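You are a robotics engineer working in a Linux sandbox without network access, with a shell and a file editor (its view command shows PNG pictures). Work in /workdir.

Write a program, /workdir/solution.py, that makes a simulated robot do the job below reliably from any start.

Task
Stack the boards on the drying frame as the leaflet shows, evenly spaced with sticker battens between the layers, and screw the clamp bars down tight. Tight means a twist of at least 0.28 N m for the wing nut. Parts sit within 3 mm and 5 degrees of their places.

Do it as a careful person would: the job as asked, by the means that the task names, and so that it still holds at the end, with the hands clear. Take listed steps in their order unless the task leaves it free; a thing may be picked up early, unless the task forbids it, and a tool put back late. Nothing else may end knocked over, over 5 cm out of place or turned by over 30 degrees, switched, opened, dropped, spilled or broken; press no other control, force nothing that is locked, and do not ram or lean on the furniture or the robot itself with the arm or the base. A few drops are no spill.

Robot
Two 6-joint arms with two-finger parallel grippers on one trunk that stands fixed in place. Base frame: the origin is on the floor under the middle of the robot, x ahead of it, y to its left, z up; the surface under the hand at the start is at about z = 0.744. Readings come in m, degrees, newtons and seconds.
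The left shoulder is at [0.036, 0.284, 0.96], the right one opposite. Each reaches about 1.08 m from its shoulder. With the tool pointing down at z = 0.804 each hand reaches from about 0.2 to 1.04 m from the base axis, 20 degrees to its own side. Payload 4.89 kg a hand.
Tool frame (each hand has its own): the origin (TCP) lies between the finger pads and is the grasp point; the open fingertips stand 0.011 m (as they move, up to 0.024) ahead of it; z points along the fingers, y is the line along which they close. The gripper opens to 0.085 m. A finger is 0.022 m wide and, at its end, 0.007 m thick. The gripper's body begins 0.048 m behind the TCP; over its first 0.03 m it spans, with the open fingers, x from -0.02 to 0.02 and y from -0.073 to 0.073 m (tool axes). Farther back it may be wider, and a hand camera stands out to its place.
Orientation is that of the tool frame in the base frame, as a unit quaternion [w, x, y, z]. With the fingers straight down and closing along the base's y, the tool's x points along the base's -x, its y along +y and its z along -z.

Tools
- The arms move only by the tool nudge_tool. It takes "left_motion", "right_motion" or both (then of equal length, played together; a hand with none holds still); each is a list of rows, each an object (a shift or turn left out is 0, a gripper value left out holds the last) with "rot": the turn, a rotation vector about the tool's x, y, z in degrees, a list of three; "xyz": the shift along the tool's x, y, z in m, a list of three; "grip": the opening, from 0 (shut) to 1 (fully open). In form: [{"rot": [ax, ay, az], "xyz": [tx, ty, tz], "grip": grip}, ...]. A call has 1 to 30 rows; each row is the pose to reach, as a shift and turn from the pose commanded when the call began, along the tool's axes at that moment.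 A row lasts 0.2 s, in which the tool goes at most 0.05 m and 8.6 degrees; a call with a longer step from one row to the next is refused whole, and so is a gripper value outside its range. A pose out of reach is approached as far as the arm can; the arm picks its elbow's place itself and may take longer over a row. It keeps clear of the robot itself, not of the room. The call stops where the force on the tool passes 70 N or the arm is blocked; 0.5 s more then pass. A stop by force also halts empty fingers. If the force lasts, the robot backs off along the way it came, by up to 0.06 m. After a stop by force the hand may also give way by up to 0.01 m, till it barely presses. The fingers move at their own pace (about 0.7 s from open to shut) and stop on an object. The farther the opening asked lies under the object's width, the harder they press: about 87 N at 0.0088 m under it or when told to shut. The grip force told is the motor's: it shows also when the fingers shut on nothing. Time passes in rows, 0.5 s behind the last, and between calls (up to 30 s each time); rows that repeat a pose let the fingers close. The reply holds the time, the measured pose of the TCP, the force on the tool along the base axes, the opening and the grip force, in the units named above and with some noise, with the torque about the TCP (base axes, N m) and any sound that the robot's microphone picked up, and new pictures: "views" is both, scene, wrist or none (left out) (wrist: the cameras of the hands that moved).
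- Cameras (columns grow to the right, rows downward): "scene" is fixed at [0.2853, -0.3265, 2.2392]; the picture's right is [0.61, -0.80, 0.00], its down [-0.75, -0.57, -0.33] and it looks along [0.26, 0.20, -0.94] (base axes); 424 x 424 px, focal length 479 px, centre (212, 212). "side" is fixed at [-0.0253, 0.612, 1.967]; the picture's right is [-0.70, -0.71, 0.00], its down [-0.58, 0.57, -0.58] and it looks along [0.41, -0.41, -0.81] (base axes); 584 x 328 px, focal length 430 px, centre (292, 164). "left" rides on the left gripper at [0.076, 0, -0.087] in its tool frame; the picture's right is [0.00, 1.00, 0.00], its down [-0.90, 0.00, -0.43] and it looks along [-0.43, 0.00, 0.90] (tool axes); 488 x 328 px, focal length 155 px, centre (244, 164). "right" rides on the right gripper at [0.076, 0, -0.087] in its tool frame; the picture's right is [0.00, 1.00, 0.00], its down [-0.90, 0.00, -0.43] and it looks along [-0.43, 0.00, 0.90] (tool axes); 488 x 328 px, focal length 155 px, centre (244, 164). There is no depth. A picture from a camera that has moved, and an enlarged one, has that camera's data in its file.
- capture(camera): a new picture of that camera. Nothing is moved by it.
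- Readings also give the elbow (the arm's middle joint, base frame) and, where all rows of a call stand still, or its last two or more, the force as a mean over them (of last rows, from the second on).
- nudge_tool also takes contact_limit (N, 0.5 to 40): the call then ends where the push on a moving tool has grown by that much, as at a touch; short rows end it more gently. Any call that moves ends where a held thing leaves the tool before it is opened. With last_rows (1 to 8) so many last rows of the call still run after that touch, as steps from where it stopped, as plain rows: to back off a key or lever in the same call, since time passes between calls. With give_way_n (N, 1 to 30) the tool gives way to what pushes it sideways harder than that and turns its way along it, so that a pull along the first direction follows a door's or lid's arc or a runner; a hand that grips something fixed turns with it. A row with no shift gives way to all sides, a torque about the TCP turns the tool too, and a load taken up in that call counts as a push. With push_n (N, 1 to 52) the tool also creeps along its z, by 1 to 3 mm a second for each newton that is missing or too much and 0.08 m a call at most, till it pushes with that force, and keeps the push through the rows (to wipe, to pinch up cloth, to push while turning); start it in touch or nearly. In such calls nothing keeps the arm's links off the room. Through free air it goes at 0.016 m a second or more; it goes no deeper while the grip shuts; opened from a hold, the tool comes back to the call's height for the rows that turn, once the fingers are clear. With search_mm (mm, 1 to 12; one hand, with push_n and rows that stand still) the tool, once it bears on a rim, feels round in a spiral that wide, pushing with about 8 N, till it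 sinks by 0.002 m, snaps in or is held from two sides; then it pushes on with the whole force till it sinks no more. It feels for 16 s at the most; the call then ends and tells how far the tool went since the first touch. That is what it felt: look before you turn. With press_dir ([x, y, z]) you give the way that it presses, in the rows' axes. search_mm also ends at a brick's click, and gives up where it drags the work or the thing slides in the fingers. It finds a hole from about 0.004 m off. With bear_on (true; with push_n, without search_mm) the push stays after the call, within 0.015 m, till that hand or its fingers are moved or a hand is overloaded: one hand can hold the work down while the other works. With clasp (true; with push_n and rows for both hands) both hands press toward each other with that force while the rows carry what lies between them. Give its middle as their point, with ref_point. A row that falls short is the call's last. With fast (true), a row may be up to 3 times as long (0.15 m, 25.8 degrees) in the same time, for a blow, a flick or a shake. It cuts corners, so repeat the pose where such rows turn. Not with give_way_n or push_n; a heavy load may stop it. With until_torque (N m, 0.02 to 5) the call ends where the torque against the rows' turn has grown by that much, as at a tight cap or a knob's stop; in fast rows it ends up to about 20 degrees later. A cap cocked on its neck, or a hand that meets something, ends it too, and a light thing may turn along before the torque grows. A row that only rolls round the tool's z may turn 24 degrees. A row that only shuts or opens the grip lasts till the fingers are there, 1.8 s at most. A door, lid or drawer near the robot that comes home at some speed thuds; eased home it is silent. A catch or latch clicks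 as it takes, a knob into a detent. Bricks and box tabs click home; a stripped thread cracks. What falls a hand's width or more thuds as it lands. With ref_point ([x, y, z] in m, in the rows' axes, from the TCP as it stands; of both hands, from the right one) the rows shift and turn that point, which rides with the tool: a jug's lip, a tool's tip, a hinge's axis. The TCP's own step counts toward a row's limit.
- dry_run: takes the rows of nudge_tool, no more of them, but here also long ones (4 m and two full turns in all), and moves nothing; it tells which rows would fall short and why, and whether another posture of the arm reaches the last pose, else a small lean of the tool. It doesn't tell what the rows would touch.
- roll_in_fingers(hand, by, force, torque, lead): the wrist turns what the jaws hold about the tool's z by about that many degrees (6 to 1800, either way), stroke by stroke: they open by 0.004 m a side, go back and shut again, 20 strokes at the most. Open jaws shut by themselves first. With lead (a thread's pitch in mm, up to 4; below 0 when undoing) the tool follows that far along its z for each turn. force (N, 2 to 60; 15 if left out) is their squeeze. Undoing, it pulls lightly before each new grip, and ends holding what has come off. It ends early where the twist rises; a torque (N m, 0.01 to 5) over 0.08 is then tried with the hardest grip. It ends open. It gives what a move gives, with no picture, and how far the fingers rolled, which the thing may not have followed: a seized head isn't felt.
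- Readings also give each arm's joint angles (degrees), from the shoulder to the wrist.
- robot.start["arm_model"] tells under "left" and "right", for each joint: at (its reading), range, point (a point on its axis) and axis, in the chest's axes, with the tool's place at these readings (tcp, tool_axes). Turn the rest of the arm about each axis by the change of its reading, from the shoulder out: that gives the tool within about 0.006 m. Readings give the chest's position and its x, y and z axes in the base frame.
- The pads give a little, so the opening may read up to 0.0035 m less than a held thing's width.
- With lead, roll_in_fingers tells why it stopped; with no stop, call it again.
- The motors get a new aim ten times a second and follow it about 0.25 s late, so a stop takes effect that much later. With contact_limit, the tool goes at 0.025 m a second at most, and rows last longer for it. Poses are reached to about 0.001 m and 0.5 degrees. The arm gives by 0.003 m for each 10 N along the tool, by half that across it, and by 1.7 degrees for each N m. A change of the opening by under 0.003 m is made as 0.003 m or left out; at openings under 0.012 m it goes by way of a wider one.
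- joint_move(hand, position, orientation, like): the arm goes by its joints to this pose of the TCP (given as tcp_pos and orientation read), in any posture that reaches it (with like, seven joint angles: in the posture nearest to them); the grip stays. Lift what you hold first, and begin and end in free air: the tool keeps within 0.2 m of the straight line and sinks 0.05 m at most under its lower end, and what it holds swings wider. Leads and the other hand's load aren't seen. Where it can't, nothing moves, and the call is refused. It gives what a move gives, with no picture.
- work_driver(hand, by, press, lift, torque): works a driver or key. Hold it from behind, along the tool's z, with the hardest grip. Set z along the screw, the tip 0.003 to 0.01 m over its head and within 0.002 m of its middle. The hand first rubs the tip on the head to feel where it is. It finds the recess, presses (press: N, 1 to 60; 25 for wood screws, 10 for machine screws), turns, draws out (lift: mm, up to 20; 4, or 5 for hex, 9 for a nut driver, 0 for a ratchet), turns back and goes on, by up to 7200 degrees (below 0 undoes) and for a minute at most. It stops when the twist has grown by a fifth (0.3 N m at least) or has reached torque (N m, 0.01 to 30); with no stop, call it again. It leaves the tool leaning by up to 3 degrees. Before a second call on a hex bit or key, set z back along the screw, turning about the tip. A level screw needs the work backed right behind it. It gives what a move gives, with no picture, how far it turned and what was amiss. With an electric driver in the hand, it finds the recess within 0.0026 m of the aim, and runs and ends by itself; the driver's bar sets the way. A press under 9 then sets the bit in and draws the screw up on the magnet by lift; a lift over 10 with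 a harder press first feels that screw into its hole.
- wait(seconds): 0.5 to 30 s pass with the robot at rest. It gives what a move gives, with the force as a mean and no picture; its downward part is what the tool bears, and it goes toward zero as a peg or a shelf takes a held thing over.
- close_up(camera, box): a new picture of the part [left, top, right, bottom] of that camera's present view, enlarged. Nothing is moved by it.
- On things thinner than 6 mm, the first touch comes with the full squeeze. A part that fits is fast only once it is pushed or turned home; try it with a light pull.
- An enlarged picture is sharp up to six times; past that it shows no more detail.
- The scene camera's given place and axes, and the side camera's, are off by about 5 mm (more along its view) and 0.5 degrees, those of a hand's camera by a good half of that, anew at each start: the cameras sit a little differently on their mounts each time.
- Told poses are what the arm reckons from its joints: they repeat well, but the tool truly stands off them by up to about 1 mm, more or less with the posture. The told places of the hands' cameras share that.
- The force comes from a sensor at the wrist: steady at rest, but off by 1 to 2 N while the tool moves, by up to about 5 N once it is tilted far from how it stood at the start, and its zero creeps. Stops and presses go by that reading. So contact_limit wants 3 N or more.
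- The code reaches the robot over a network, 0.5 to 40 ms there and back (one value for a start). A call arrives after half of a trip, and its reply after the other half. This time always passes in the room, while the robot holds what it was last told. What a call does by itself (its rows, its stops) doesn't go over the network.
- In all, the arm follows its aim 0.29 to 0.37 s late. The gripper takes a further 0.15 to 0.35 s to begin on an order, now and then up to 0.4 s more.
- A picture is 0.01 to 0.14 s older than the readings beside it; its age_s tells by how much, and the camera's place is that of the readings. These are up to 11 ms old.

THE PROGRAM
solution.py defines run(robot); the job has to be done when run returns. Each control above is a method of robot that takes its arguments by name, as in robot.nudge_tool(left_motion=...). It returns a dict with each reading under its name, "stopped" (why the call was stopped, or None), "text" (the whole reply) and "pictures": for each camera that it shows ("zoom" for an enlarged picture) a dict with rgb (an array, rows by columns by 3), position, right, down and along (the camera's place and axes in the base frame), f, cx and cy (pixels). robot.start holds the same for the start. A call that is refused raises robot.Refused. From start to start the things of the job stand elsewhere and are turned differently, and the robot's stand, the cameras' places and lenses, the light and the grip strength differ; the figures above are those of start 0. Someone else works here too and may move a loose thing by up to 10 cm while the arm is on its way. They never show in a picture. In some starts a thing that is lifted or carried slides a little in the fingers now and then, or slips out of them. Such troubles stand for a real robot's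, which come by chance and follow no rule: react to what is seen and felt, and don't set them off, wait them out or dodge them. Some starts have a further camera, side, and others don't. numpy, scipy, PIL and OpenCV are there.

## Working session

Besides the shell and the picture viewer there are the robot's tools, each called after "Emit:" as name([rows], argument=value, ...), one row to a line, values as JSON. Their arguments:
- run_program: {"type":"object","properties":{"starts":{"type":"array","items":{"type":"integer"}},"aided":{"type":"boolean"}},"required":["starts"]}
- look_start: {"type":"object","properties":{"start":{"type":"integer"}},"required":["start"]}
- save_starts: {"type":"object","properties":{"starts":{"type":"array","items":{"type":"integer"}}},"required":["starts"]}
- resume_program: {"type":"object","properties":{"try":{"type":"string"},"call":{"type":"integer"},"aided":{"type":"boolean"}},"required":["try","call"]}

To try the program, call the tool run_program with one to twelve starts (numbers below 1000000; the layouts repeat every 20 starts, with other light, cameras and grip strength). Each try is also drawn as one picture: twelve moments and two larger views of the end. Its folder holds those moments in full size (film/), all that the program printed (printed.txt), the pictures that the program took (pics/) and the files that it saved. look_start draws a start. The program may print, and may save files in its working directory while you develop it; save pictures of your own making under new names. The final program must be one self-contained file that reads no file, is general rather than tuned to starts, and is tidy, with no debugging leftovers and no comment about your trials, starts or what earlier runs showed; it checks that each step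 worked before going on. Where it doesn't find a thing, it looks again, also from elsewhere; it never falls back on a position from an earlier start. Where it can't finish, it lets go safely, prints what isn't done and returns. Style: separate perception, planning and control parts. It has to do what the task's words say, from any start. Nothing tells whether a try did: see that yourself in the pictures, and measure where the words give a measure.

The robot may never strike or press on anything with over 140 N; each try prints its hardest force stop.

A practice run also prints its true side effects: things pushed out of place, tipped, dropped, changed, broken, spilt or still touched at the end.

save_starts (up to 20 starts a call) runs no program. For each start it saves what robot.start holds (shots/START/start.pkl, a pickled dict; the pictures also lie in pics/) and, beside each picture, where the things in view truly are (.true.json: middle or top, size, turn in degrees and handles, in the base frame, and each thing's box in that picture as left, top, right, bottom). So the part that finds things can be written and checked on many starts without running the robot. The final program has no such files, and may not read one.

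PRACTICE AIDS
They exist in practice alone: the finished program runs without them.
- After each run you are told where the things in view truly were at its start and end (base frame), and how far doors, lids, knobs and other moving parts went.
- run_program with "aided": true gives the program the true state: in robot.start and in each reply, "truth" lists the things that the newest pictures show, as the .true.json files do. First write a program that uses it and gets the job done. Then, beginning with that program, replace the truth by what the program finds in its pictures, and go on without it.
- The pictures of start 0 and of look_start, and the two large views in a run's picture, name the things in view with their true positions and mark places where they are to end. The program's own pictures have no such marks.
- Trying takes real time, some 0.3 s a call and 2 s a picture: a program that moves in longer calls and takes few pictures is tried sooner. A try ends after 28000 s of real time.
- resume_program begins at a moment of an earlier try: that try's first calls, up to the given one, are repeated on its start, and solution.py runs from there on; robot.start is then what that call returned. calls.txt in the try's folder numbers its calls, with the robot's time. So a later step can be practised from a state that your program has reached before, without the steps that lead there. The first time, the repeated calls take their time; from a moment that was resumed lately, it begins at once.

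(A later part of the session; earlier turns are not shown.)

```bash
cd /workdir && cat src/i_job.py; cat dev/build.sh dev/debug.py dev/resume.py
```

```text
# ======================================================================================
# The job
# ======================================================================================

TRIES = 8


class GiveUp(Exception):
    """A step failed again and again."""


class Job:
    def __init__(self, robot):
        self.robot = robot
        self.bench = Bench()
        self.rig = Rig(robot, self.bench)
        self.scout = Scout(robot, self.bench, self.rig)
        self.planner = Planner(self.bench, self.rig)
        self.tight = set()

    def work(self):
        self.persist(self.scout.survey)
        for _ in range(3 * len(SLOTS)):
            if not self.bench.open_slots:
                break
            self.persist(self.fill_next_slot)
        else:
            raise GiveUp("parts do not stay in their places")
        for slot in 2 * SLOTS[-len(RODS):]:
            self.persist(self.tighten, slot)
        self.persist(self.scout.audit, self.rig.working)

    def persist(self, step, *arguments):
        for _ in range(TRIES):
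            try:
                if self.rig.working.load:
                    self.put_down(self.rig.working)
                return step(*arguments)
            except (Setback, self.robot.Refused) as setback:
                reason = str(setback)
                print("Setback:", reason)
                log("SETBACK", reason, self.rig.working.pose[:3, 3])
                if isinstance(setback, Dropped):
                    self.bench.strays.append(setback.body)
                    log("DROPPED", setback.body.position, snapshots(self, setback.body))
        raise GiveUp(reason)

    def fill_next_slot(self):
        slot = self.bench.open_slots[0]
        log("SLOT", SLOTS.index(slot), slot.kind.name)
        arm = self.fetch(slot)
        if slot.kind is NUT:
            self.screw_on(arm, slot)
        else:
            self.place(arm, slot)
            self.scout.audit(arm)

    def fetch(self, slot):
        """Picks up a part for the slot. One that lies awkwardly is first put down afresh. Returns the arm."""
        for _ in range(5):
            for body in self.scout.candidates(slot):
                arm, grasp = self.planner.grasp(body, slot)
                if grasp:
                    break
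            else:
                raise GiveUp(f"no {slot.kind.name} was found that the fingers can get at")
            self.pick(arm, body, grasp)
            if self.planner.release(arm, arm.load, slot, arm.aim) is not None:
                return arm
            self.put_down(arm)
        raise Setback(f"the {slot.kind.name} could not be turned right side up")

    def pick(self, arm, body, grasp):
        self.rig.travel(arm, shift(*0.04 * grasp.way_out) @ grasp.pose, grasp.opening)
        self.bench.misses.append(grasp.pose)
        self.scout.confirm(arm, body)
        if arm.lower_to(grasp.pose, 0.0035, up=grasp.way_out) > 0.003:
            raise Setback(f"the fingers met something beside the {body.kind.name}")
        arm.trim(raised(grasp.pose, arm.pose[2, 3] - grasp.pose[2, 3]))
        arm.take(body, grasp.width)
        self.bench.misses.pop()
        self.bench.forget(body)
        arm.move(raised(arm.aim, 0.004), pace=0.002)
        self.scout.check_load(arm)

    def put_down(self, arm):
        rest, pose = self.planner.resting_place(arm)
        log("  put down", rest.position, pose[:3, 2], round(arm.reach.roll(pose)))
        self.lift(arm)
        self.rig.travel(arm, raised(pose, 0.025))
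        self.scout.check_load(arm)
        pose = settling_release(arm.load, rest)
        arm.move(raised(pose, 0.012), pace=0.007)
        short = arm.lower_to(pose, 0.002)
        log("  down", round(short, 4), arm.force)
        arm.let_go(0.008 if rest.kind is NUT else 0.004)
        self.bench.loose.append(rest)
        arm.withdraw()

    def lift(self, arm):
        """Lifts a load gently out from among its neighbours, or off the rods."""
        near_stack = room_between(arm.held, self.bench.frame) < 0.025
        height = self.bench.table + (ROD_TOP + 0.005 if near_stack else 0.04) - arm.held.corners[:, 2].min()
        if height > 0:
            arm.move(raised(arm.aim, height), pace=0.006 if near_stack else 0.012)

    def release_pose(self, arm, slot):
        pose = self.planner.release(arm, arm.load, slot, arm.aim)
        if pose is None:
            raise Setback(f"the {slot.kind.name} has turned in the fingers")
        return pose

    def line_up(self, arm, slot, height):
        """Holds the load at a height over its slot, going by how it sits in the fingers there."""
        for _ in range(3):
            arm.move(raised(self.release_pose(arm, slot), height), pace=0.02)
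            if self.scout.check_load(arm) < 0.003:
                break
        arm.trim(raised(self.release_pose(arm, slot), height))

    def bring_over(self, arm, slot):
        """Carries a piece of timber to just over its slot, or over the tips of its rods."""
        goal, rods = self.release_pose(arm, slot), ROD_TOP - slot.position[2]
        inward = shift(*(self.bench.frame.position - goal[:3, 3]) * (0.6, 0.6, 0))
        self.lift(arm)
        self.rig.travel(arm, arm.reach.within(inward @ raised(goal, rods + 0.06)))
        self.scout.check_load(arm)
        self.scout.locate_frame(arm)
        arm.move(raised(self.release_pose(arm, slot), rods + 0.03))
        self.line_up(arm, slot, 0.025 if slot.kind in BOARDS else rods + 0.008)

    def lower_into(self, arm, slot):
        """Lowers a piece of timber till it bears; tells whether that is in its slot."""
        goal = self.release_pose(arm, slot)
        on_rods = raised(goal, ROD_TOP - slot.position[2] - 0.01)
        if slot.kind not in BOARDS and arm.pose[2, 3] > on_rods[2, 3] and arm.lower_to(on_rods, 0.0015) > 0.003:
            log("  no entry", arm.force, arm.torque, delta(on_rods, arm.pose))
            return False
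        if arm.lower_to(raised(goal, 0.003), 0.005, limit=8) < 0.001 and slot.kind in BOARDS:
            arm.trim(raised(goal, 0.003))
        short = arm.lower_to(goal, 0.001)
        log("  seat", round(short, 4), arm.force, arm.torque, delta(goal, arm.pose))
        if short > 0.002:
            self.scout.check_load(arm)
        return offset_from(self.bench.target(slot), arm.held)[0] < 0.005

    def place(self, arm, slot):
        distance, angle = offset_from(self.bench.target(slot), arm.held)
        nearly_there = distance < 0.02 and angle < 5
        for _ in range(3):
            if nearly_there:
                self.line_up(arm, slot, 0.004)
            else:
                self.bring_over(arm, slot)
            if self.lower_into(arm, slot):
                arm.let_go(0.0025)
                self.bench.filled[slot] = slot
                return arm.withdraw()
        raise Setback(f"the {slot.kind.name} does not go down into its place")

    def screw_on(self, arm, slot):
        """Starts the held nut on its rod and runs it down to just over the clamp bar."""
        bench = self.bench
        if not any(self.start_thread(arm, slot) for _ in range(3)):
            raise Setback("the wing nut does not take to its thread")
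        reach, travel = arm.load.position[2], arm.held.position[2] - bench.target(slot).position[2] - 0.0005
        axis = arm.reach.rolled(arm.held.position + reach * UP, arm.reach.roll(arm.pose))
        arm.let_go(0.0055)
        try:
            arm.move(axis)
            arm.wind(360 * travel / THREAD_PITCH, swing=22.5)
        finally:
            self.leave_nut(arm, slot, reach)

    def leave_nut(self, arm, slot, reach):
        """Notes how the nut stands, its underside that far ahead of the TCP, and takes the fingers off it."""
        nut = inverse(self.bench.frame.pose) @ arm.pose @ shift(z=reach)
        self.bench.filled[slot] = part(NUT, shift(*slot.position[:2], nut[2, 3]) @ turn(z=heading(nut[:, 0])))
        arm.set_gap(NUT.width + 0.012)
        arm.withdraw()

    def start_thread(self, arm, slot):
        """Turns the held nut onto its rod; tells whether it then withstands a light pull."""
        self.lift(arm)
        outward = unit((self.bench.target(slot).position - self.bench.frame.position) * (1, 1, 0))
        self.rig.hover(arm, self.bench.target(slot).position + 0.04 * outward, 0.16, heading(outward))
        self.scout.check_load(arm)
        self.scout.locate_frame(arm)
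        self.rig.travel(arm, raised(self.release_pose(arm, slot), 0.02))
        self.line_up(arm, slot, 0.005)
        goal = self.release_pose(arm, slot)
        arm.lower_to(raised(goal, -0.006), 0.001, limit=4)
        log("  on rod", arm.force, delta(goal, arm.pose))
        axis = (arm.load.position * (1, 1, 0)).tolist()
        crossed = arm.roll(LAST_ROLL - FIRST_ROLL, 8.4, push_n=4, until_torque=SEATED_TWIST, ref_point=axis)
        log("  started", arm.force, arm.torque, arm.pose[:3, 3] - goal[:3, 3])
        if crossed:
            arm.roll(FIRST_ROLL - 5 - arm.reach.roll(arm.pose), 8.55, ref_point=axis)
        started = arm.aim = arm.pose
        arm.follow(straight_path(started, raised(started, 0.004), 0.001))
        log("  pulled", arm.force, arm.torque, arm.pose[:3, 3] - goal[:3, 3])
        if arm.pose[2, 3] - started[2, 3] > 0.0017:
            return False
        arm.move(raised(started, 0.001), pace=0.0015)
        return True

    def tighten(self, slot):
        bench = self.bench
        arm = self.rig.arms_by_distance(bench.target(slot).position)[0]
        log("TIGHTEN", SLOTS.index(slot), arm.name)
        self.rig.hover(arm, (bench.target(slot).position + bench.frame.position) / 2, 0.27)
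        self.scout.locate_frame(arm)
        nut = self.scout.nut_on_rod(arm, slot)
        roll = wrap(arm.reach.roll(nut.pose @ turn(x=180)) + 30, 180) - 30
        reach = NUT.height - WING_GRIP_DEPTH + fingertip(NUT.width)
        pose = arm.reach.rolled(nut.position + reach * UP, roll)
        self.rig.travel(arm, raised(pose, 0.025), NUT.width + 0.012)
        if arm.lower_to(pose, 0.004) > 0.003:
            raise Setback("the fingers met something beside the wing nut")
        try:
            for _ in range(6):
                arm.wind(360, swing=2.1)
                if arm.twist_tight():
                    return self.tight.add(slot)
            raise Setback("the wing nut does not get tight")
        finally:
            self.leave_nut(arm, slot, reach)

    def leave(self):
        """Puts down what is still held and takes the hands away."""
        try:
            self.persist(self.rig.park, *self.rig.arms)
        except GiveUp as reason:
            print("The hands could not be cleared:", reason)

    def report(self):
        missing = [slot.kind.name for slot in self.bench.open_slots]
        if missing or len(self.tight) < len(RODS):
            print(f"Not done. Not in place: {', '.join(missing) or 'nothing'}. Tight wing nuts: {len(self.tight)}.")
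        else:
            print("The stack is built and all wing nuts are tight.")


def run(robot):
    job = Job(robot)
    try:
        job.work()
    except GiveUp as reason:
        print("Giving up:", reason)
        log("GIVEUP", reason)
    job.leave()
    job.report()
#!/bin/bash
cd /workdir; cat src/*.py dev/debug.py $1 > solution.py; python3 -c "import solution"


# ---- development wrapper ----
import pickle as _pickle, time as _time, traceback as _tb
np.set_printoptions(precision=4, suppress=True, linewidth=220, legacy='1.25')
_OUT=None; _REC=[]; _CLOCK=[0]
def log(*a): print(f'[{len(_REC)} {_CLOCK[0]:.0f}s]',*a,file=_OUT,flush=True)
def delta(a,b):
    d=inverse(a)@b; return f'{np.round(d[:3,3]*1000,1)}mm {np.round(rotation_vector(d),2)}deg'
class _Rec:
    def __init__(s,robot): s._r=robot; s.start=robot.start; s.Refused=robot.Refused
    def __getattr__(s,n):
        def f(**k):
            try: r=getattr(s._r,n)(**k)
            except s.Refused as e:
                _REC.append((n,k,str(e))); log('REFUSED',n,e); raise
            q=dict(r); q['pictures']={c:{a:b for a,b in p.items() if a!='rgb'} for c,p in r.get('pictures',{}).items()}
            _REC.append((n,k,q)); _CLOCK[0]=r.get('clock',_CLOCK[0])
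            x=[l for l in r['text'].split('\n') if not l.startswith(('left_','right_','chest','clock')) and 'joints allow' not in l and 'mean' not in l]
            if n!='close_up' and x and 'every row' not in r['text']: log('    ~',' | '.join(x).replace("the force on the tool changed by as much as was asked; the commanded pose now lies on the row's line, as far along as the tool got","touch")[:260])
            return r
        return f
_run=run
def run(robot):
    global _OUT
    if not getattr(robot,'replaying',0) is True: _OUT=open('out.txt','w')
    t=_time.time()
    try: _run(_Rec(robot))
    except Exception:
        log(_tb.format_exc()); raise
    finally:
        log('END real',round(_time.time()-t),'cpu',round(_time.process_time()))
        if _OUT: _pickle.dump((robot.start,_REC),open('rec.pkl','wb'))
def snapshots(job,body):
    arm=job.rig.working; p=np.array([*body.position[:2],job.bench.table]); yaw=heading(arm.aim[:,0]); n=len(_REC)
    for a,b in ((0,0.13),(0,-0.13),(0.1,0)):
        try:
            job.rig.hover(arm,apply(shift(*p)@turn(z=yaw),(a,b,0)),0.36,yaw); arm.camera.view_of(p[None]+0.04*UP,0.27)
        except Setback as e: log('snap',e)
    return n,len(_REC)

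def _resume_job(robot):
    S=_pickle.load(open('/workdir/tmp/state.pkl','rb')); now=robot.start; robot.start=S['start']
    job=Job(robot); b=job.bench; K={k.name:k for k in BOARDS+(BATTEN,BAR,NUT)}
    b.frame=Body(FRAME,S['frame']); b.table=S['table']; b.loose=[part(K[n],p) for n,p in S['loose']]; b.strays=[part(K[n],p) for n,p in S.get('strays',[])]
    b.filled={SLOTS[i]:SLOTS[i].at(p) for i,p in S['filled']} if 'filled' in S else {s:s for s in SLOTS[:S['stacked']]}; b.outline=S['table_top']
    for c in [job.scout.scene]+[a.camera for a in job.rig.arms]: c.correction=S['corr'][c.name]
    for a in job.rig.arms: a.read(now); a.aim=S['aims'][a.name]
    job.rig.working=max(job.rig.arms,key=lambda a:flat_distance(a.pose,a.rest_pose))
    for k in job.scout.palette.tints: job.scout.palette.tints[k]=S['tints'][k.name]
    job.scout.survey=lambda:None
    return job
def _run(robot):
    job=_resume_job(robot)
    try: job.work()
    except GiveUp as e: log('GIVEUP',e)
    _after(job); job.leave(); job.report()
def _after(job): pass
```

```bash
cd /workdir && ls runs/018_start2 runs/018_start2/pics | head -60; grep -n "PIC" runs/018_start2/out.txt; cat dev/r1.py dev/pic.py dev/replay.py dev/off.py dev/ed.py dev/calls.py
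```

```text
runs/018_start2:
calls.txt
film
film.png
out.txt
pics
printed.txt
rec.pkl
solution.py

runs/018_start2/pics:
536_zoom.json
536_zoom.png
538_zoom.json
538_zoom.png
539_zoom.json
539_zoom.png
543_zoom.json
543_zoom.png
548_zoom.json
548_zoom.png
551_zoom.json
551_zoom.png
552_zoom.json
552_zoom.png
555_zoom.json
555_zoom.png
556_zoom.json
556_zoom.png
626_zoom.json
626_zoom.png
629_zoom.json
629_zoom.png
631_zoom.json
631_zoom.png
634_zoom.json
634_zoom.png
638_zoom.json
638_zoom.png
639_zoom.json
639_zoom.png
641_zoom.json
641_zoom.png
642_zoom.json
642_zoom.png
716_zoom.json
716_zoom.png
719_zoom.json
719_zoom.png
721_zoom.json
721_zoom.png
724_zoom.json
724_zoom.png
728_zoom.json
728_zoom.png
735_zoom.json
735_zoom.png
736_zoom.json
736_zoom.png
740_zoom.json
8:[20 749s] PIC right [0.7699945167309978, -0.1349890044578845, 0.8995797434386882] load [-0.0003  0.0004  0.0297]
34:[103 854s] PIC right [0.5597481378330299, -0.13126837448735512, 0.8995797434386882] load [-0.0002  0.0004  0.0297]
67:[210 1004s] PIC right [0.7723772311523476, 0.08296331437438088, 0.8995797434386882] load [0.0005 0.0001 0.0298]
93:[290 1104s] PIC right [0.5622928318541016, 0.08572712440956179, 0.8995797434386882] load [0.0005 0.0001 0.0296]
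def _run(robot):
    job=_resume_job(robot); b=job.bench
    for slots in (SLOTS[-4:-2],SLOTS[-2:]):
        arm=job.fetch(slots[0])
        for slot in slots:
            job.lift(arm)
            outward = unit((b.target(slot).position - b.frame.position) * (1, 1, 0))
            job.rig.hover(arm, b.target(slot).position + 0.04 * outward, 0.16, heading(outward))
            job.scout.check_load(arm); job.scout.locate_frame(arm)
            job.rig.travel(arm, raised(job.release_pose(arm, slot), 0.028))
            job.scout.check_load(arm)
            goal=job.release_pose(arm,slot); tip=apply(b.frame.pose,(*slot.position[:2],ROD_TOP))
            arm.camera.view_of(tip[None],0.012); log('PIC',arm.name,repr(tip.tolist()),'load',arm.load.position)
            for ax in (0,1):
                for d in (-2.4,-1.6,-0.8,0,0.8,1.6,2.4):
                    g=goal@shift(*np.eye(3)[ax]*d/1000)
                    arm.move(raised(arm.aim,g[2,3]+0.003-arm.aim[2,3]),pace=0.01); arm.move(raised(g,0.003)); arm.trim(raised(g,0.003))
                    arm.nudge([{}]*6,push_n=3); arm.aim=arm.pose
                    log('touch',ax,d,delta(goal,arm.pose),arm.force@goal[:3,:3])
            for off in ((0.0025,0),(0,0.0025)):
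                arm.move(raised(arm.aim,0.008),pace=0.004); job.scout.check_load(arm)
                arm.move(raised(goal@shift(*off),0.002))
                arm.nudge([{}]*2,push_n=5,search_mm=4); arm.aim=arm.pose
                log('search',off,delta(goal,arm.pose),arm.force@goal[:3,:3]); job.scout.check_load(arm)
            arm.move(raised(arm.aim,0.008),pace=0.002)
        if arm.name=='right':
            job.put_down(arm)
#!/usr/bin/env python3
# pic.py run cols width index...   (index = call count as in out.txt; the close_up at or before it)
import sys,pickle,glob,cv2,numpy as np
run=glob.glob(f'/workdir/runs/{sys.argv[1]}')[0]; cols,w=int(sys.argv[2]),int(sys.argv[3])
_,R=pickle.load(open(run+'/rec.pkl','rb')); F=sorted(glob.glob(run+'/pics/*_zoom.png'),key=lambda f:int(f.split('/')[-1].split('_')[0]))
idx=[i+1 for i,r in enumerate(R) if r[0]=='close_up' and not isinstance(r[2],str)]
F=F[-len(idx):]; ims=[]
for a in sys.argv[4:]:
    ks=[k for k,i in enumerate(idx) if int(a.split('-')[0])<=i<=int(a.split('-')[1])] if '-' in a else [max(k for k,i in enumerate(idx) if i<=int(a))]
    for k in ks:
        im=cv2.imread(F[k]); im=cv2.resize(im,None,fx=w/im.shape[1],fy=w/im.shape[1],interpolation=cv2.INTER_CUBIC); cv2.putText(im,str(idx[k]),(2,14),0,0.5,(0,255,255)); ims.append(im)
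h=max(i.shape[0] for i in ims); out=np.zeros((h*-(-len(ims)//cols),w*cols,3),np.uint8)
for n,i in enumerate(ims): out[n//cols*h:n//cols*h+i.shape[0],n%cols*w:n%cols*w+i.shape[1]]=i
cv2.imwrite('/workdir/tmp/a.png',out)
#!/usr/bin/env python3
"""replay.py RUN CALL : replays a run with its own solution.py up to a call and saves the job's state to tmp/state.pkl"""
import sys,pickle,glob,cv2,importlib.util,io,gc
class Stop(BaseException): pass
class Replay:
    replaying=True
    class Refused(Exception): pass
    def __init__(s,run,upto=10**9,live=None):
        s.start,s.R=pickle.load(open(run+'/rec.pkl','rb')); s.n=0; s.k=0; s.upto=upto; s.live=live
        if live: s.Refused=live.Refused; s.replaying=False
        s.F=sorted(glob.glob(run+'/pics/*_zoom.png'),key=lambda f:int(f.split('/')[-1].split('_')[0]))
    def __getattr__(s,name):
        def f(**k):
            if s.n>=min(s.upto,len(s.R)):
                if s.live: return getattr(s.live,name)(**k)
                raise Stop()
            n,_,r=s.R[s.n]; s.n+=1
            assert n==name,(s.n,n,name)
            if isinstance(r,str): raise s.Refused(r)
            if n=='close_up':
                r=dict(r); r['pictures']={'zoom':dict(r['pictures']['zoom'],rgb=cv2.imread(s.F[s.k])[:,:,::-1].copy())}; s.k+=1
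            return r
        return f
def replay(run,call,source=None,out=None):
    spec=importlib.util.spec_from_file_location('old',source or run+'/solution.py'); m=importlib.util.module_from_spec(spec); sys.modules['old']=m; spec.loader.exec_module(m)
    m._OUT=out or io.StringIO(); jobs=[]
    init=m.Job.__init__
    def spy(self,robot): jobs.append(self); init(self,robot)
    m.Job.__init__=spy
    try: m._run(m._Rec(Replay(run,call)))
    except Stop: pass
    return m,jobs[0]
if __name__=='__main__':
    run=glob.glob('/workdir/runs/'+sys.argv[1])[0]; call=int(sys.argv[2])
    m,job=replay(run,call)
    b=job.bench
    S=dict(start=Replay(run).start,frame=b.frame.pose,table=b.table,loose=[(x.kind.name,x.pose) for x in b.loose],strays=[(x.kind.name,x.pose) for x in b.strays],
           filled=[(m.SLOTS.index(s),x.pose) for s,x in b.filled.items()],
           corr={c.name:c.correction for c in [job.scout.scene]+[a.camera for a in job.rig.arms]},aims={a.name:a.aim for a in job.rig.arms},
           tints={k.name:v for k,v in job.scout.palette.tints.items()},table_top=b.outline)
    pickle.dump(S,open('/workdir/tmp/state.pkl','wb')); print(m._OUT.getvalue()[-600:])
import glob,pickle,time,sys
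_src=''.join(open(f).read() for f in sorted(glob.glob('/workdir/src/*.py')))
open('/workdir/tmp/all_src.py','w').write(_src)
exec(compile(_src,'/workdir/tmp/all_src.py','exec'))
np.set_printoptions(precision=3, suppress=True, linewidth=200)
RUNS=[f'010_start{s}' for s in (21,24,26,27,28,30,31,33,34,35,39,53)]
def load(run):
    L=pickle.load(open(f'/workdir/runs/{run}/log.pkl','rb'))
    for p in L:
        if isinstance(p['right'],tuple):
            p['hands']={'left':p['left'],'right':p['right']}; p['right']=np.cross(p['down'],p['along'])
    try: T=pickle.load(open(f'/workdir/runs/{run}/truth.pkl','rb'))
    except Exception: T=None
    return {p['name']:p for p in L},T
def mkview(p,corr=np.eye(4)):
    sc=[]
    if p['cam'] in('left','right'):
        t,R,g=p['hands'][p['cam']]; sc=[Body(jaws_shape(round(g,3)),make_pose(t,R))]
    return View(p,corr,sc)
def draw(v,bodies,k=2,col=(0,0,255)):
    im=cv2.resize(np.clip(v.image,0,255).astype(np.uint8),None,fx=k,fy=k,interpolation=cv2.INTER_CUBIC)[:,:,::-1].copy()
    for b in bodies:
        idx=b.shape.edges_seen_from(apply(inverse(b.pose),v.eye)); P=apply(b.pose,b.shape.points[idx]); P=P[v.shows(P,[o for o in bodies if o is not b])]
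        for u in (v.project(P)+0.5)*k-0.5: cv2.circle(im,(int(u[0]*16),int(u[1]*16)),10,col,-1,cv2.LINE_AA,4)
    return im
def sheet(ims,cols,name='/workdir/tmp/a.png'):
    h=max(i.shape[0] for i in ims); w=max(i.shape[1] for i in ims)
    out=np.zeros((h*-(-len(ims)//cols),w*cols,3),np.uint8)
    for n,i in enumerate(ims): out[n//cols*h:n//cols*h+i.shape[0],n%cols*w:n%cols*w+i.shape[1]]=i
    cv2.imwrite(name,out)
try: CAL=pickle.load(open('/workdir/tmp/cal.pkl','rb'))
except Exception: pass
KINDS={k.name:k for k in (DARK,ORANGE,PALE,BATTEN,BAR)}
def truebodies(T): return [part(KINDS[t['name']],shift(*t['centre'][:2],t['foot_top_z'][0])@turn(z=t['yaw'])) for t in T if t['name'] in KINDS]
def scenecorr(L,run):
    vs=[mkview(L[f'scene{i}']) for i in range(4)]; F=Body(FRAME,CAL[run,'right'][0])
    f=find_frame(vs,area_round(F.position,0.25),F.position[2])
    c=shift(*(vs[0].pose[:3,:3].T@(F.position-f.body.position)))
    return c@fit_edges([v.corrected(c) for v in vs],F,np.zeros(6),camera_freedom=freedom_of(0.002,0.003,0.7,0.03)).correction
def sub(f,a,b):
    f='/workdir/'+f; s=open(f).read(); assert s.count(a)==1,(f,a,s.count(a)); open(f,'w').write(s.replace(a,b))
def between(f,a,b,new):
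    f='/workdir/'+f; s=open(f).read(); assert s.count(a)==1,(f,a,s.count(a)); i=s.index(a); j=s.index(b,i) if b else len(s); open(f,'w').write(s[:i]+new+s[j:])
#!/usr/bin/env python3
import sys,pickle,glob,numpy as np
np.set_printoptions(precision=4,suppress=True,linewidth=220)
run=glob.glob(f'/workdir/runs/{sys.argv[1]}')[0]; _,R=pickle.load(open(run+'/rec.pkl','rb'))
for i in range(int(sys.argv[2]),int(sys.argv[3])+1):
    n,k,r=R[i-1]
    if n!='nudge_tool' or isinstance(r,str): print(i,n,r if isinstance(r,str) else ''); continue
    h='left' if 'left_motion' in k else 'right'; rows=k[h+'_motion']
    print(i,h,len(rows),{a:np.round(b,4).tolist() for a,b in {**rows[0],**rows[-1]}.items()},{a:b for a,b in k.items() if 'motion' not in a and a!='ref_point'},'p',np.array(r[h+'_tcp_pos']),'F',r[h+'_contact_force'],'T',r[h+'_wrist_torque'],'gap',r[h+'_finger_gap'],r[h+'_gripper_force'],(r['stopped'] or '')[:30])
```

```bash
cd /workdir && cut -c1-220 runs/018_start2/out.txt | grep -v "GRID\|grid" | head -150
```

```text
[3 724s]   nut [0.8, 0.61] True [ 0.4508 -0.0177  0.7396] 0.97 [0.1 0.1 0. ]mm [0.   0.   0.14]deg
[5 724s]   grasp 0.01 right [ 0.     -0.      0.0302] [-0.  0. -1.] 0.055799999999999995 room 0.0122 roll 30
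[7 728s]   still there 0.94 0.9 [ 0.1 -0.2  0.4]mm [0. 0. 0.]deg
[12 736s]   load 0.93 1.0 [0.3 0.6 0.7]mm [ 0.32 -0.58  0.06]deg gap 0.042
[15 741s]   load 0.97 1.0 [-0.3 -0.  -0.1]mm [ 0.27 -0.26  0.24]deg gap 0.042
[16 741s]   frame 0.9 [0.2 0.1 0. ]mm [0.   0.   0.19]deg
[19 749s]   load 1.0 1.0 [ 0.2 -0.1  0.4]mm [-0.18  0.04 -0.09]deg gap 0.042
[20 749s] PIC right [0.7699945167309978, -0.1349890044578845, 0.8995797434386882] load [-0.0003  0.0004  0.0297]
[25 755s] touch 0 -2.4 [-2.4 -0.  -0.7]mm [0.01 0.11 0.28]deg [-0.4092  0.6653 -2.2   ]
[30 761s] touch 0 -1.6 [-2.2  0.1 -0.9]mm [0.01 0.11 0.28]deg [-0.551   0.3826 -2.    ]
[34 766s] touch 0 -0.8 [-1.2 -0.  -1.9]mm [ 0.01  0.11 -0.19]deg [-0.6214  0.5948 -2.1   ]
[39 772s] touch 0 0 [-0.1 -1.1 -0.6]mm [0.01 0.11 0.28]deg [-0.7775  0.2132 -1.5   ]
[43 776s] touch 0 0.8 [ 0.9 -0.2 -0.3]mm [ 0.01  0.11 -0.19]deg [-0.5367  0.4816 -1.6   ]
[48 782s] touch 0 1.6 [ 1.  -0.3 -1.4]mm [ 0.01  0.11 -0.19]deg [-0.6785  0.1989 -1.9   ]
[53 788s] touch 0 2.4 [ 2.6  0.8 -0.8]mm [ 0.01  0.11 -0.19]deg [-0.4806  0.1704 -1.9   ]
[58 794s] touch 1 -2.4 [ 0.1 -2.4 -2.2]mm [-0.03 -0.46 -0.06]deg [-0.2122 -0.0704 -2.    ]
[62 799s] touch 1 -1.6 [ 0.3 -2.  -2.2]mm [ 0.01  0.11 -0.07]deg [-0.5234 -0.1265 -1.9   ]
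[66 804s] touch 1 -0.8 [ 0.2 -1.  -2.2]mm [ 0.01  0.11 -0.07]deg [-0.7775  0.2132 -1.6   ]
[71 810s] touch 1 0 [ 0.2 -0.7 -1.5]mm [ 0.01  0.11 -0.07]deg [-1.004   0.0438 -1.4   ]
[76 815s] touch 1 0.8 [0.4 0.5 0.1]mm [ 0.01  0.11 -0.07]deg [-0.7775  0.2132 -1.8   ]
[81 821s] touch 1 1.6 [ 0.5  1.5 -0.7]mm [ 0.01  0.11 -0.06]deg [-1.1734  0.2704 -1.2   ]
[86 827s] touch 1 2.4 [-0.8  1.8 -0.6]mm [ 0.01  0.11 -0.07]deg [-1.103   0.0581 -1.7   ]
[88 828s]   load 0.97 0.94 [ 0.3 -0.4  0.4]mm [-0.34 -0.14 -0.21]deg gap 0.042
[90 835s]     ~ the right tool went since the first touch: [-0.0017, -0.0001, -0.0029] | stopped in row 2 (right hand): it sank and bears again, or is held from two sides; the commanded pose is now the measured one
[90 835s] search (0.0025, 0) [0.9 0.4 2.5]mm [-0.44  0.26 -0.06]deg [-0.2265 -0.1694 -2.2   ]
[91 835s]   load 0.99 1.0 [-0.2  0.2 -0.3]mm [-0.54 -0.21 -0.05]deg gap 0.042
[93 836s]   load 0.99 1.0 [0.2 0.  0.2]mm [0.16 0.17 0.37]deg gap 0.042
[95 843s]     ~ the right tool went since the first touch: [0.0009, 0.0017, -0.0027] | stopped in row 2 (right hand): it sank and bears again, or is held from two sides; the commanded pose is now the measured one
[95 843s] search (0, 0.0025) [1.  1.  2.4]mm [ 0.11 -0.12 -0.06]deg [-0.4112 -0.749  -2.4   ]
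[96 843s]   load 0.99 1.0 [ 0.2 -0.2 -0.3]mm [ 0.59  0.3  -0.41]deg gap 0.042
[99 850s]   load 0.99 1.0 [-0.5  0.6 -0.2]mm [-0.38  0.02 -0.42]deg gap 0.042
[100 850s]   frame 0.77 [-0.1 -0.1  0. ]mm [ 0.    0.   -0.18]deg
[102 854s]   load 0.99 0.98 [-0.1 -0.2  0.2]mm [-0.28  0.2   0.31]deg gap 0.042
[103 854s] PIC right [0.5597481378330299, -0.13126837448735512, 0.8995797434386882] load [-0.0002  0.0004  0.0297]
[108 860s] touch 0 -2.4 [-2.2  0.3 -1.8]mm [0.   0.11 0.27]deg [-0.7106 -0.1581 -2.    ]
[113 866s] touch 0 -1.6 [-1.8 -0.5 -2.5]mm [0.   0.11 0.15]deg [-0.8164 -0.252  -2.1   ]
[118 872s] touch 0 -0.8 [-0.9 -0.1 -2.2]mm [ 0.01  0.23 -0.19]deg [-0.9923  0.1591 -2.2   ]
[123 878s] touch 0 0 [-0.8  0.1 -1.7]mm [0.01 0.23 0.27]deg [-1.2098 -0.1285 -1.7   ]
[128 884s] touch 0 0.8 [ 1.1 -0.  -1.3]mm [0.01 0.23 0.27]deg [-0.7166 -0.2579 -2.    ]
[133 890s] touch 0 1.6 [ 1.4 -0.2 -1.2]mm [-0.01 -0.34 -0.19]deg [-0.6049 -0.0642 -1.5   ]
[138 896s] touch 0 2.4 [ 2.3  0.8 -2. ]mm [-0.35 -0.22 -0.19]deg [-1.0279 -0.4398 -2.1   ]
[143 901s] touch 1 -2.4 [ 0.4 -2.4 -2. ]mm [-0.46 -0.1  -0.19]deg [-1.1099 -0.1344 -1.8   ]
[148 907s] touch 1 -1.6 [-1.  -2.  -1.8]mm [ 0.11 -0.23 -0.19]deg [-1.4213 -0.3162 -1.9   ]
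[153 913s] touch 1 -0.8 [ 0.3 -0.4 -0.5]mm [0.12 0.34 0.27]deg [-0.8984  0.0534 -2.    ]
[158 919s] touch 1 0 [-0.2  0.6 -0.9]mm [ 0.11 -0.12 -0.19]deg [-0.7047 -0.0583 -1.7   ]
[163 925s] touch 1 0.8 [-0.6  1.5 -1.4]mm [ 0.12  0.34 -0.19]deg [-0.9982  0.0593 -2.1   ]
[168 931s] touch 1 1.6 [-0.5  1.6 -0.5]mm [-0.33  0.35  0.15]deg [-0.9982  0.0593 -1.7   ]
[173 936s] touch 1 2.4 [-0.4  2.7 -1.3]mm [-0.45  0.36  0.27]deg [-1.1979  0.0712 -1.9   ]
[175 938s]   load 0.98 0.96 [ 0.1 -0.3  0.3]mm [0.22 0.04 0.32]deg gap 0.042
[177 956s]     ~ the right tool went since the first touch: [-0.0032, -0.0013, -0.0001]
[177 956s] search (0.0025, 0) [-1.7  1.8  2.7]mm [0.12 0.11 0.38]deg [  0.0207  -4.7095 -14.1   ]
[178 956s]   load 1.0 1.0 [ 0.5 -0.1 -0.2]mm [-0.32 -0.16 -0.03]deg gap 0.042
[180 958s]   load 0.98 1.0 [ 0.2 -0.2 -0.1]mm [-0.21 -0.11 -0.17]deg gap 0.042
[182 968s]     ~ the right tool went since the first touch: [0.0013, -0.0003, -0.0001] | stopped in row 2 (right hand): it sank and bears again, or is held from two sides; the commanded pose is now the measured one
[182 968s] search (0, 0.0025) [0.8 4.1 2.1]mm [-0.1   0.58 -0.65]deg [-0.8401 -0.6513 -2.7   ]
[183 968s]   load 0.98 0.99 [ 0.1  0.2 -0.3]mm [ 0.1  -0.41 -0.33]deg gap 0.042
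[185 970s]   put down [ 0.5596 -0.2851  0.7396] [ 0.0006 -0.0262 -0.9997] -118
[187 974s]   load 0.99 1.0 [-0.   0.2  0. ]mm [ 0.36 -0.25 -0.19]deg gap 0.042
[189 978s]   down 0.0012 [-1.2 -0.8  5.6]
[195 984s]   nut [0.69, 0.58] True [ 0.5595 -0.2846  0.7396] 0.98 [ 0.1 -0.   0. ]mm [ 0.    0.   -0.06]deg
[197 984s]   grasp 0.0 right [0.     0.     0.0302] [-0. -0. -1.] 0.055799999999999995 room 0.025 roll -119
[199 987s]   still there 0.93 0.91 [-0.4  0.1  0.3]mm [0. 0. 0.]deg
[203 994s]   load 0.93 0.97 [-0.6  0.7  0.9]mm [-0.03 -0.9  -0.09]deg gap 0.042
[206 999s]   load 0.97 0.98 [-0.  -0.3 -0.1]mm [0.14 0.1  0.12]deg gap 0.042
[207 999s]   frame 0.84 [-2.2  1.   0. ]mm [0.   0.   0.32]deg
[209 1004s]   load 0.99 1.0 [ 0.  -0.3  0.2]mm [-0.02 -0.03 -0.11]deg gap 0.042
[210 1004s] PIC right [0.7723772311523476, 0.08296331437438088, 0.8995797434386882] load [0.0005 0.0001 0.0298]
[213 1008s] touch 0 -2.4 [-2.3  0.  -2.4]mm [ 0.01 -0.11  0.08]deg [-1.1377  0.2751 -2.2   ]
[218 1014s] touch 0 -1.6 [-1.4  0.2 -2.2]mm [-0.14  0.45 -0.38]deg [-1.3142  0.0541 -2.2   ]
[223 1020s] touch 0 -0.8 [-0.4  0.3 -2.4]mm [ 0.01 -0.11  0.09]deg [-1.2593  0.4627 -2.1   ]
[228 1026s] touch 0 0 [ 0.4  0.3 -2.9]mm [ 0.01 -0.11  0.08]deg [-1.0932 -0.1224 -2.4   ]
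[233 1032s] touch 0 0.8 [ 0.5  0.3 -2.8]mm [ 0.01 -0.11  0.08]deg [-1.016   0.0875 -2.5   ]
[238 1038s] touch 0 1.6 [ 1.4  0.3 -2.2]mm [-0.   -0.    0.08]deg [-1.2482  0.3633 -2.1   ]
[242 1042s] touch 0 2.4 [ 2.4  0.6 -2.5]mm [-0.   -0.    0.08]deg [-1.2482  0.3633 -2.1   ]
[247 1048s] touch 1 -2.4 [-0.1 -3.2 -2. ]mm [-0.   -0.    0.08]deg [-1.0049 -0.0119 -2.1   ]
[252 1054s] touch 1 -1.6 [ 0.7 -1.3 -1.7]mm [-0.   -0.    0.08]deg [-1.5455 -0.5756 -2.3   ]
[257 1060s] touch 1 -0.8 [-0.1 -1.  -2.4]mm [-0.   -0.    0.08]deg [-0.9938 -0.1113 -1.9   ]
[260 1064s] touch 1 0 [ 0.3  0.  -2.2]mm [-0.   -0.    0.08]deg [-1.016   0.0875 -2.8   ]
[265 1070s] touch 1 0.8 [-0.6  0.  -2.5]mm [-0.   -0.    0.08]deg [-1.1925 -0.1335 -1.9   ]
[270 1075s] touch 1 1.6 [ 0.   2.4 -2.9]mm [-0.   -0.    0.08]deg [-1.4247  0.1423 -2.2   ]
[273 1079s] touch 1 2.4 [ 0.   2.3 -1.8]mm [-0.   -0.    0.08]deg [-1.1925 -0.1335 -1.6   ]
[275 1081s]   load 1.0 1.0 [ 0.2 -0.1 -0.2]mm [-0.37 -0.47  0.03]deg gap 0.042
[277 1087s]     ~ the right tool went since the first touch: [-0.0011, -0.0012, -0.0016] | stopped in row 2 (right hand): it sank and bears again, or is held from two sides; the commanded pose is now the measured one
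[277 1087s] search (0.0025, 0) [1.2 0.7 1.1]mm [ 0.1   0.35 -0.38]deg [-1.4024 -0.0564 -2.    ]
[278 1087s]   load 1.0 1.0 [ 1.2 -0.   0.1]mm [ 0.12 -3.84  0.13]deg gap 0.042
[280 1088s]   load 1.0 0.99 [-0.2  0.1 -0. ]mm [-0.03 -0.03 -0.02]deg gap 0.042
[282 1097s]     ~ the right tool went since the first touch: [0.0005, 0.0029, -0.0028] | stopped in row 2 (right hand): it sank and bears again, or is held from two sides; the commanded pose is now the measured one
[282 1097s] search (0, 0.0025) [ 0.5 -0.1  2.1]mm [ 0.23  0.01 -0.26]deg [-1.7562  0.4071 -2.8   ]
[283 1097s]   load 0.99 1.0 [-0.8  0.1  0.1]mm [0.4  3.85 0.22]deg gap 0.042
[286 1102s]   load 1.0 1.0 [-0.1  0.   0.4]mm [-0.12  0.17 -0.22]deg gap 0.042
[287 1102s]   frame 0.91 [ 0.2 -0.3  0. ]mm [0.   0.   0.22]deg
[289 1104s]   load 0.98 0.99 [-0.2 -0.1 -0.1]mm [-0.55  0.29 -0.4 ]deg gap 0.042
[290 1104s] PIC right [0.5622928318541016, 0.08572712440956179, 0.8995797434386882] load [0.0005 0.0001 0.0296]
[295 1111s] touch 0 -2.4 [-1.9 -0.1 -1.9]mm [-0.23 -0.03  0.12]deg [-0.8943 -0.5388 -2.2   ]
[300 1117s] touch 0 -1.6 [-2.2 -0.1 -2.2]mm [-0.23 -0.03 -0.34]deg [-1.3066 -0.5411 -2.3   ]
[305 1122s] touch 0 -0.8 [ 0.1 -0.5 -2.2]mm [-0.06 -0.47 -0.34]deg [-1.5027 -0.1785 -2.3   ]
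[310 1128s] touch 0 0 [-0.4  0.2 -1.3]mm [-0.23 -0.03  0.12]deg [-1.4058 -0.1536 -2.3   ]
[315 1134s] touch 0 0.8 [ 0.7  0.4 -1.2]mm [ 0.33  0.16 -0.34]deg [-0.9439 -0.345  -2.7   ]
[320 1140s] touch 0 1.6 [ 1.9 -0.  -1.8]mm [ 0.33  0.16 -0.34]deg [-1.2121 -0.104  -2.    ]
[325 1146s] touch 0 2.4 [ 2.7  1.1 -2.4]mm [0.33 0.16 0.12]deg [-1.6716 -0.325  -2.2   ]
[330 1152s] touch 1 -2.4 [-0.6 -1.9 -1.8]mm [-0.24  0.09  0.23]deg [-1.381  -0.2505 -2.3   ]
[335 1158s] touch 1 -1.6 [-0.5 -2.1 -2.6]mm [-0.24  0.09 -0.22]deg [-1.1873 -0.2009 -2.6   ]
[340 1163s] touch 1 -0.8 [ 0.1 -1.  -2.5]mm [-0.24  0.09  0.23]deg [-1.1128 -0.4915 -2.3   ]
[345 1169s] touch 1 0 [ 0.  -0.2 -2.8]mm [ 0.21  0.14 -0.11]deg [-1.4307 -0.0568 -2.6   ]
[350 1175s] touch 1 0.8 [ 0.7  1.  -2.4]mm [ 0.27 -0.31  0.36]deg [-1.4307 -0.0568 -2.3   ]
[355 1181s] touch 1 1.6 [ 0.4  1.9 -1.8]mm [-0.24  0.09  0.23]deg [-1.3586  0.0649 -2.5   ]
[360 1187s] touch 1 2.4 [ 0.2  2.7 -2.9]mm [-0.36  0.07 -0.22]deg [-1.6492 -0.0095 -2.4   ]
[362 1188s]   load 0.97 0.98 [ 0.4  0.1 -0.1]mm [ 0.02 -0.24  0.23]deg gap 0.042
[364 1196s]     ~ the right tool went since the first touch: [-0.0014, 0.0013, -0.0009] | stopped in row 2 (right hand): it sank and bears again, or is held from two sides; the commanded pose is now the measured one
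[364 1196s] search (0.0025, 0) [ 0.7 -1.5  2.3]mm [0.45 0.06 0.12]deg [-0.8742  0.189  -3.2   ]
[365 1196s]   load 0.98 1.0 [-0.3  0.1  0.1]mm [ 0.31 -0.08  0.02]deg gap 0.042
[367 1197s]   load 1.0 1.0 [ 0.2 -0.5 -0.2]mm [-0.13 -0.04 -0.06]deg gap 0.042
[369 1206s]     ~ the right tool went since the first touch: [-0.0003, 0.0034, -0.0029] | stopped in row 2 (right hand): it sank and bears again, or is held from two sides; the commanded pose is now the measured one
[369 1206s] search (0, 0.0025) [ 0.4 -0.6  2.4]mm [ 0.57  0.07 -0.45]deg [-1.5051  0.2338 -3.    ]
[370 1206s]   load 0.99 1.0 [-0.4  0.7  0.2]mm [-0.12  0.08  0.24]deg gap 0.042
[372 1208s]   put down [0.5628 0.2367 0.7396] [ 0.0137 -0.0159 -0.9998] -106
[374 1211s]   load 1.0 1.0 [ 0.7  0.1 -0.3]mm [0.94 0.01 0.43]deg gap 0.042
[376 1215s]   down 0.0007 [-1.  -0.1  5. ]
[378 1217s] END real 496 cpu 3
```

```bash
cd /workdir && python3 dev/pic.py 018_start2 2 732 19 20 102 103 209 210 289 290
```

```text
(no output)
```

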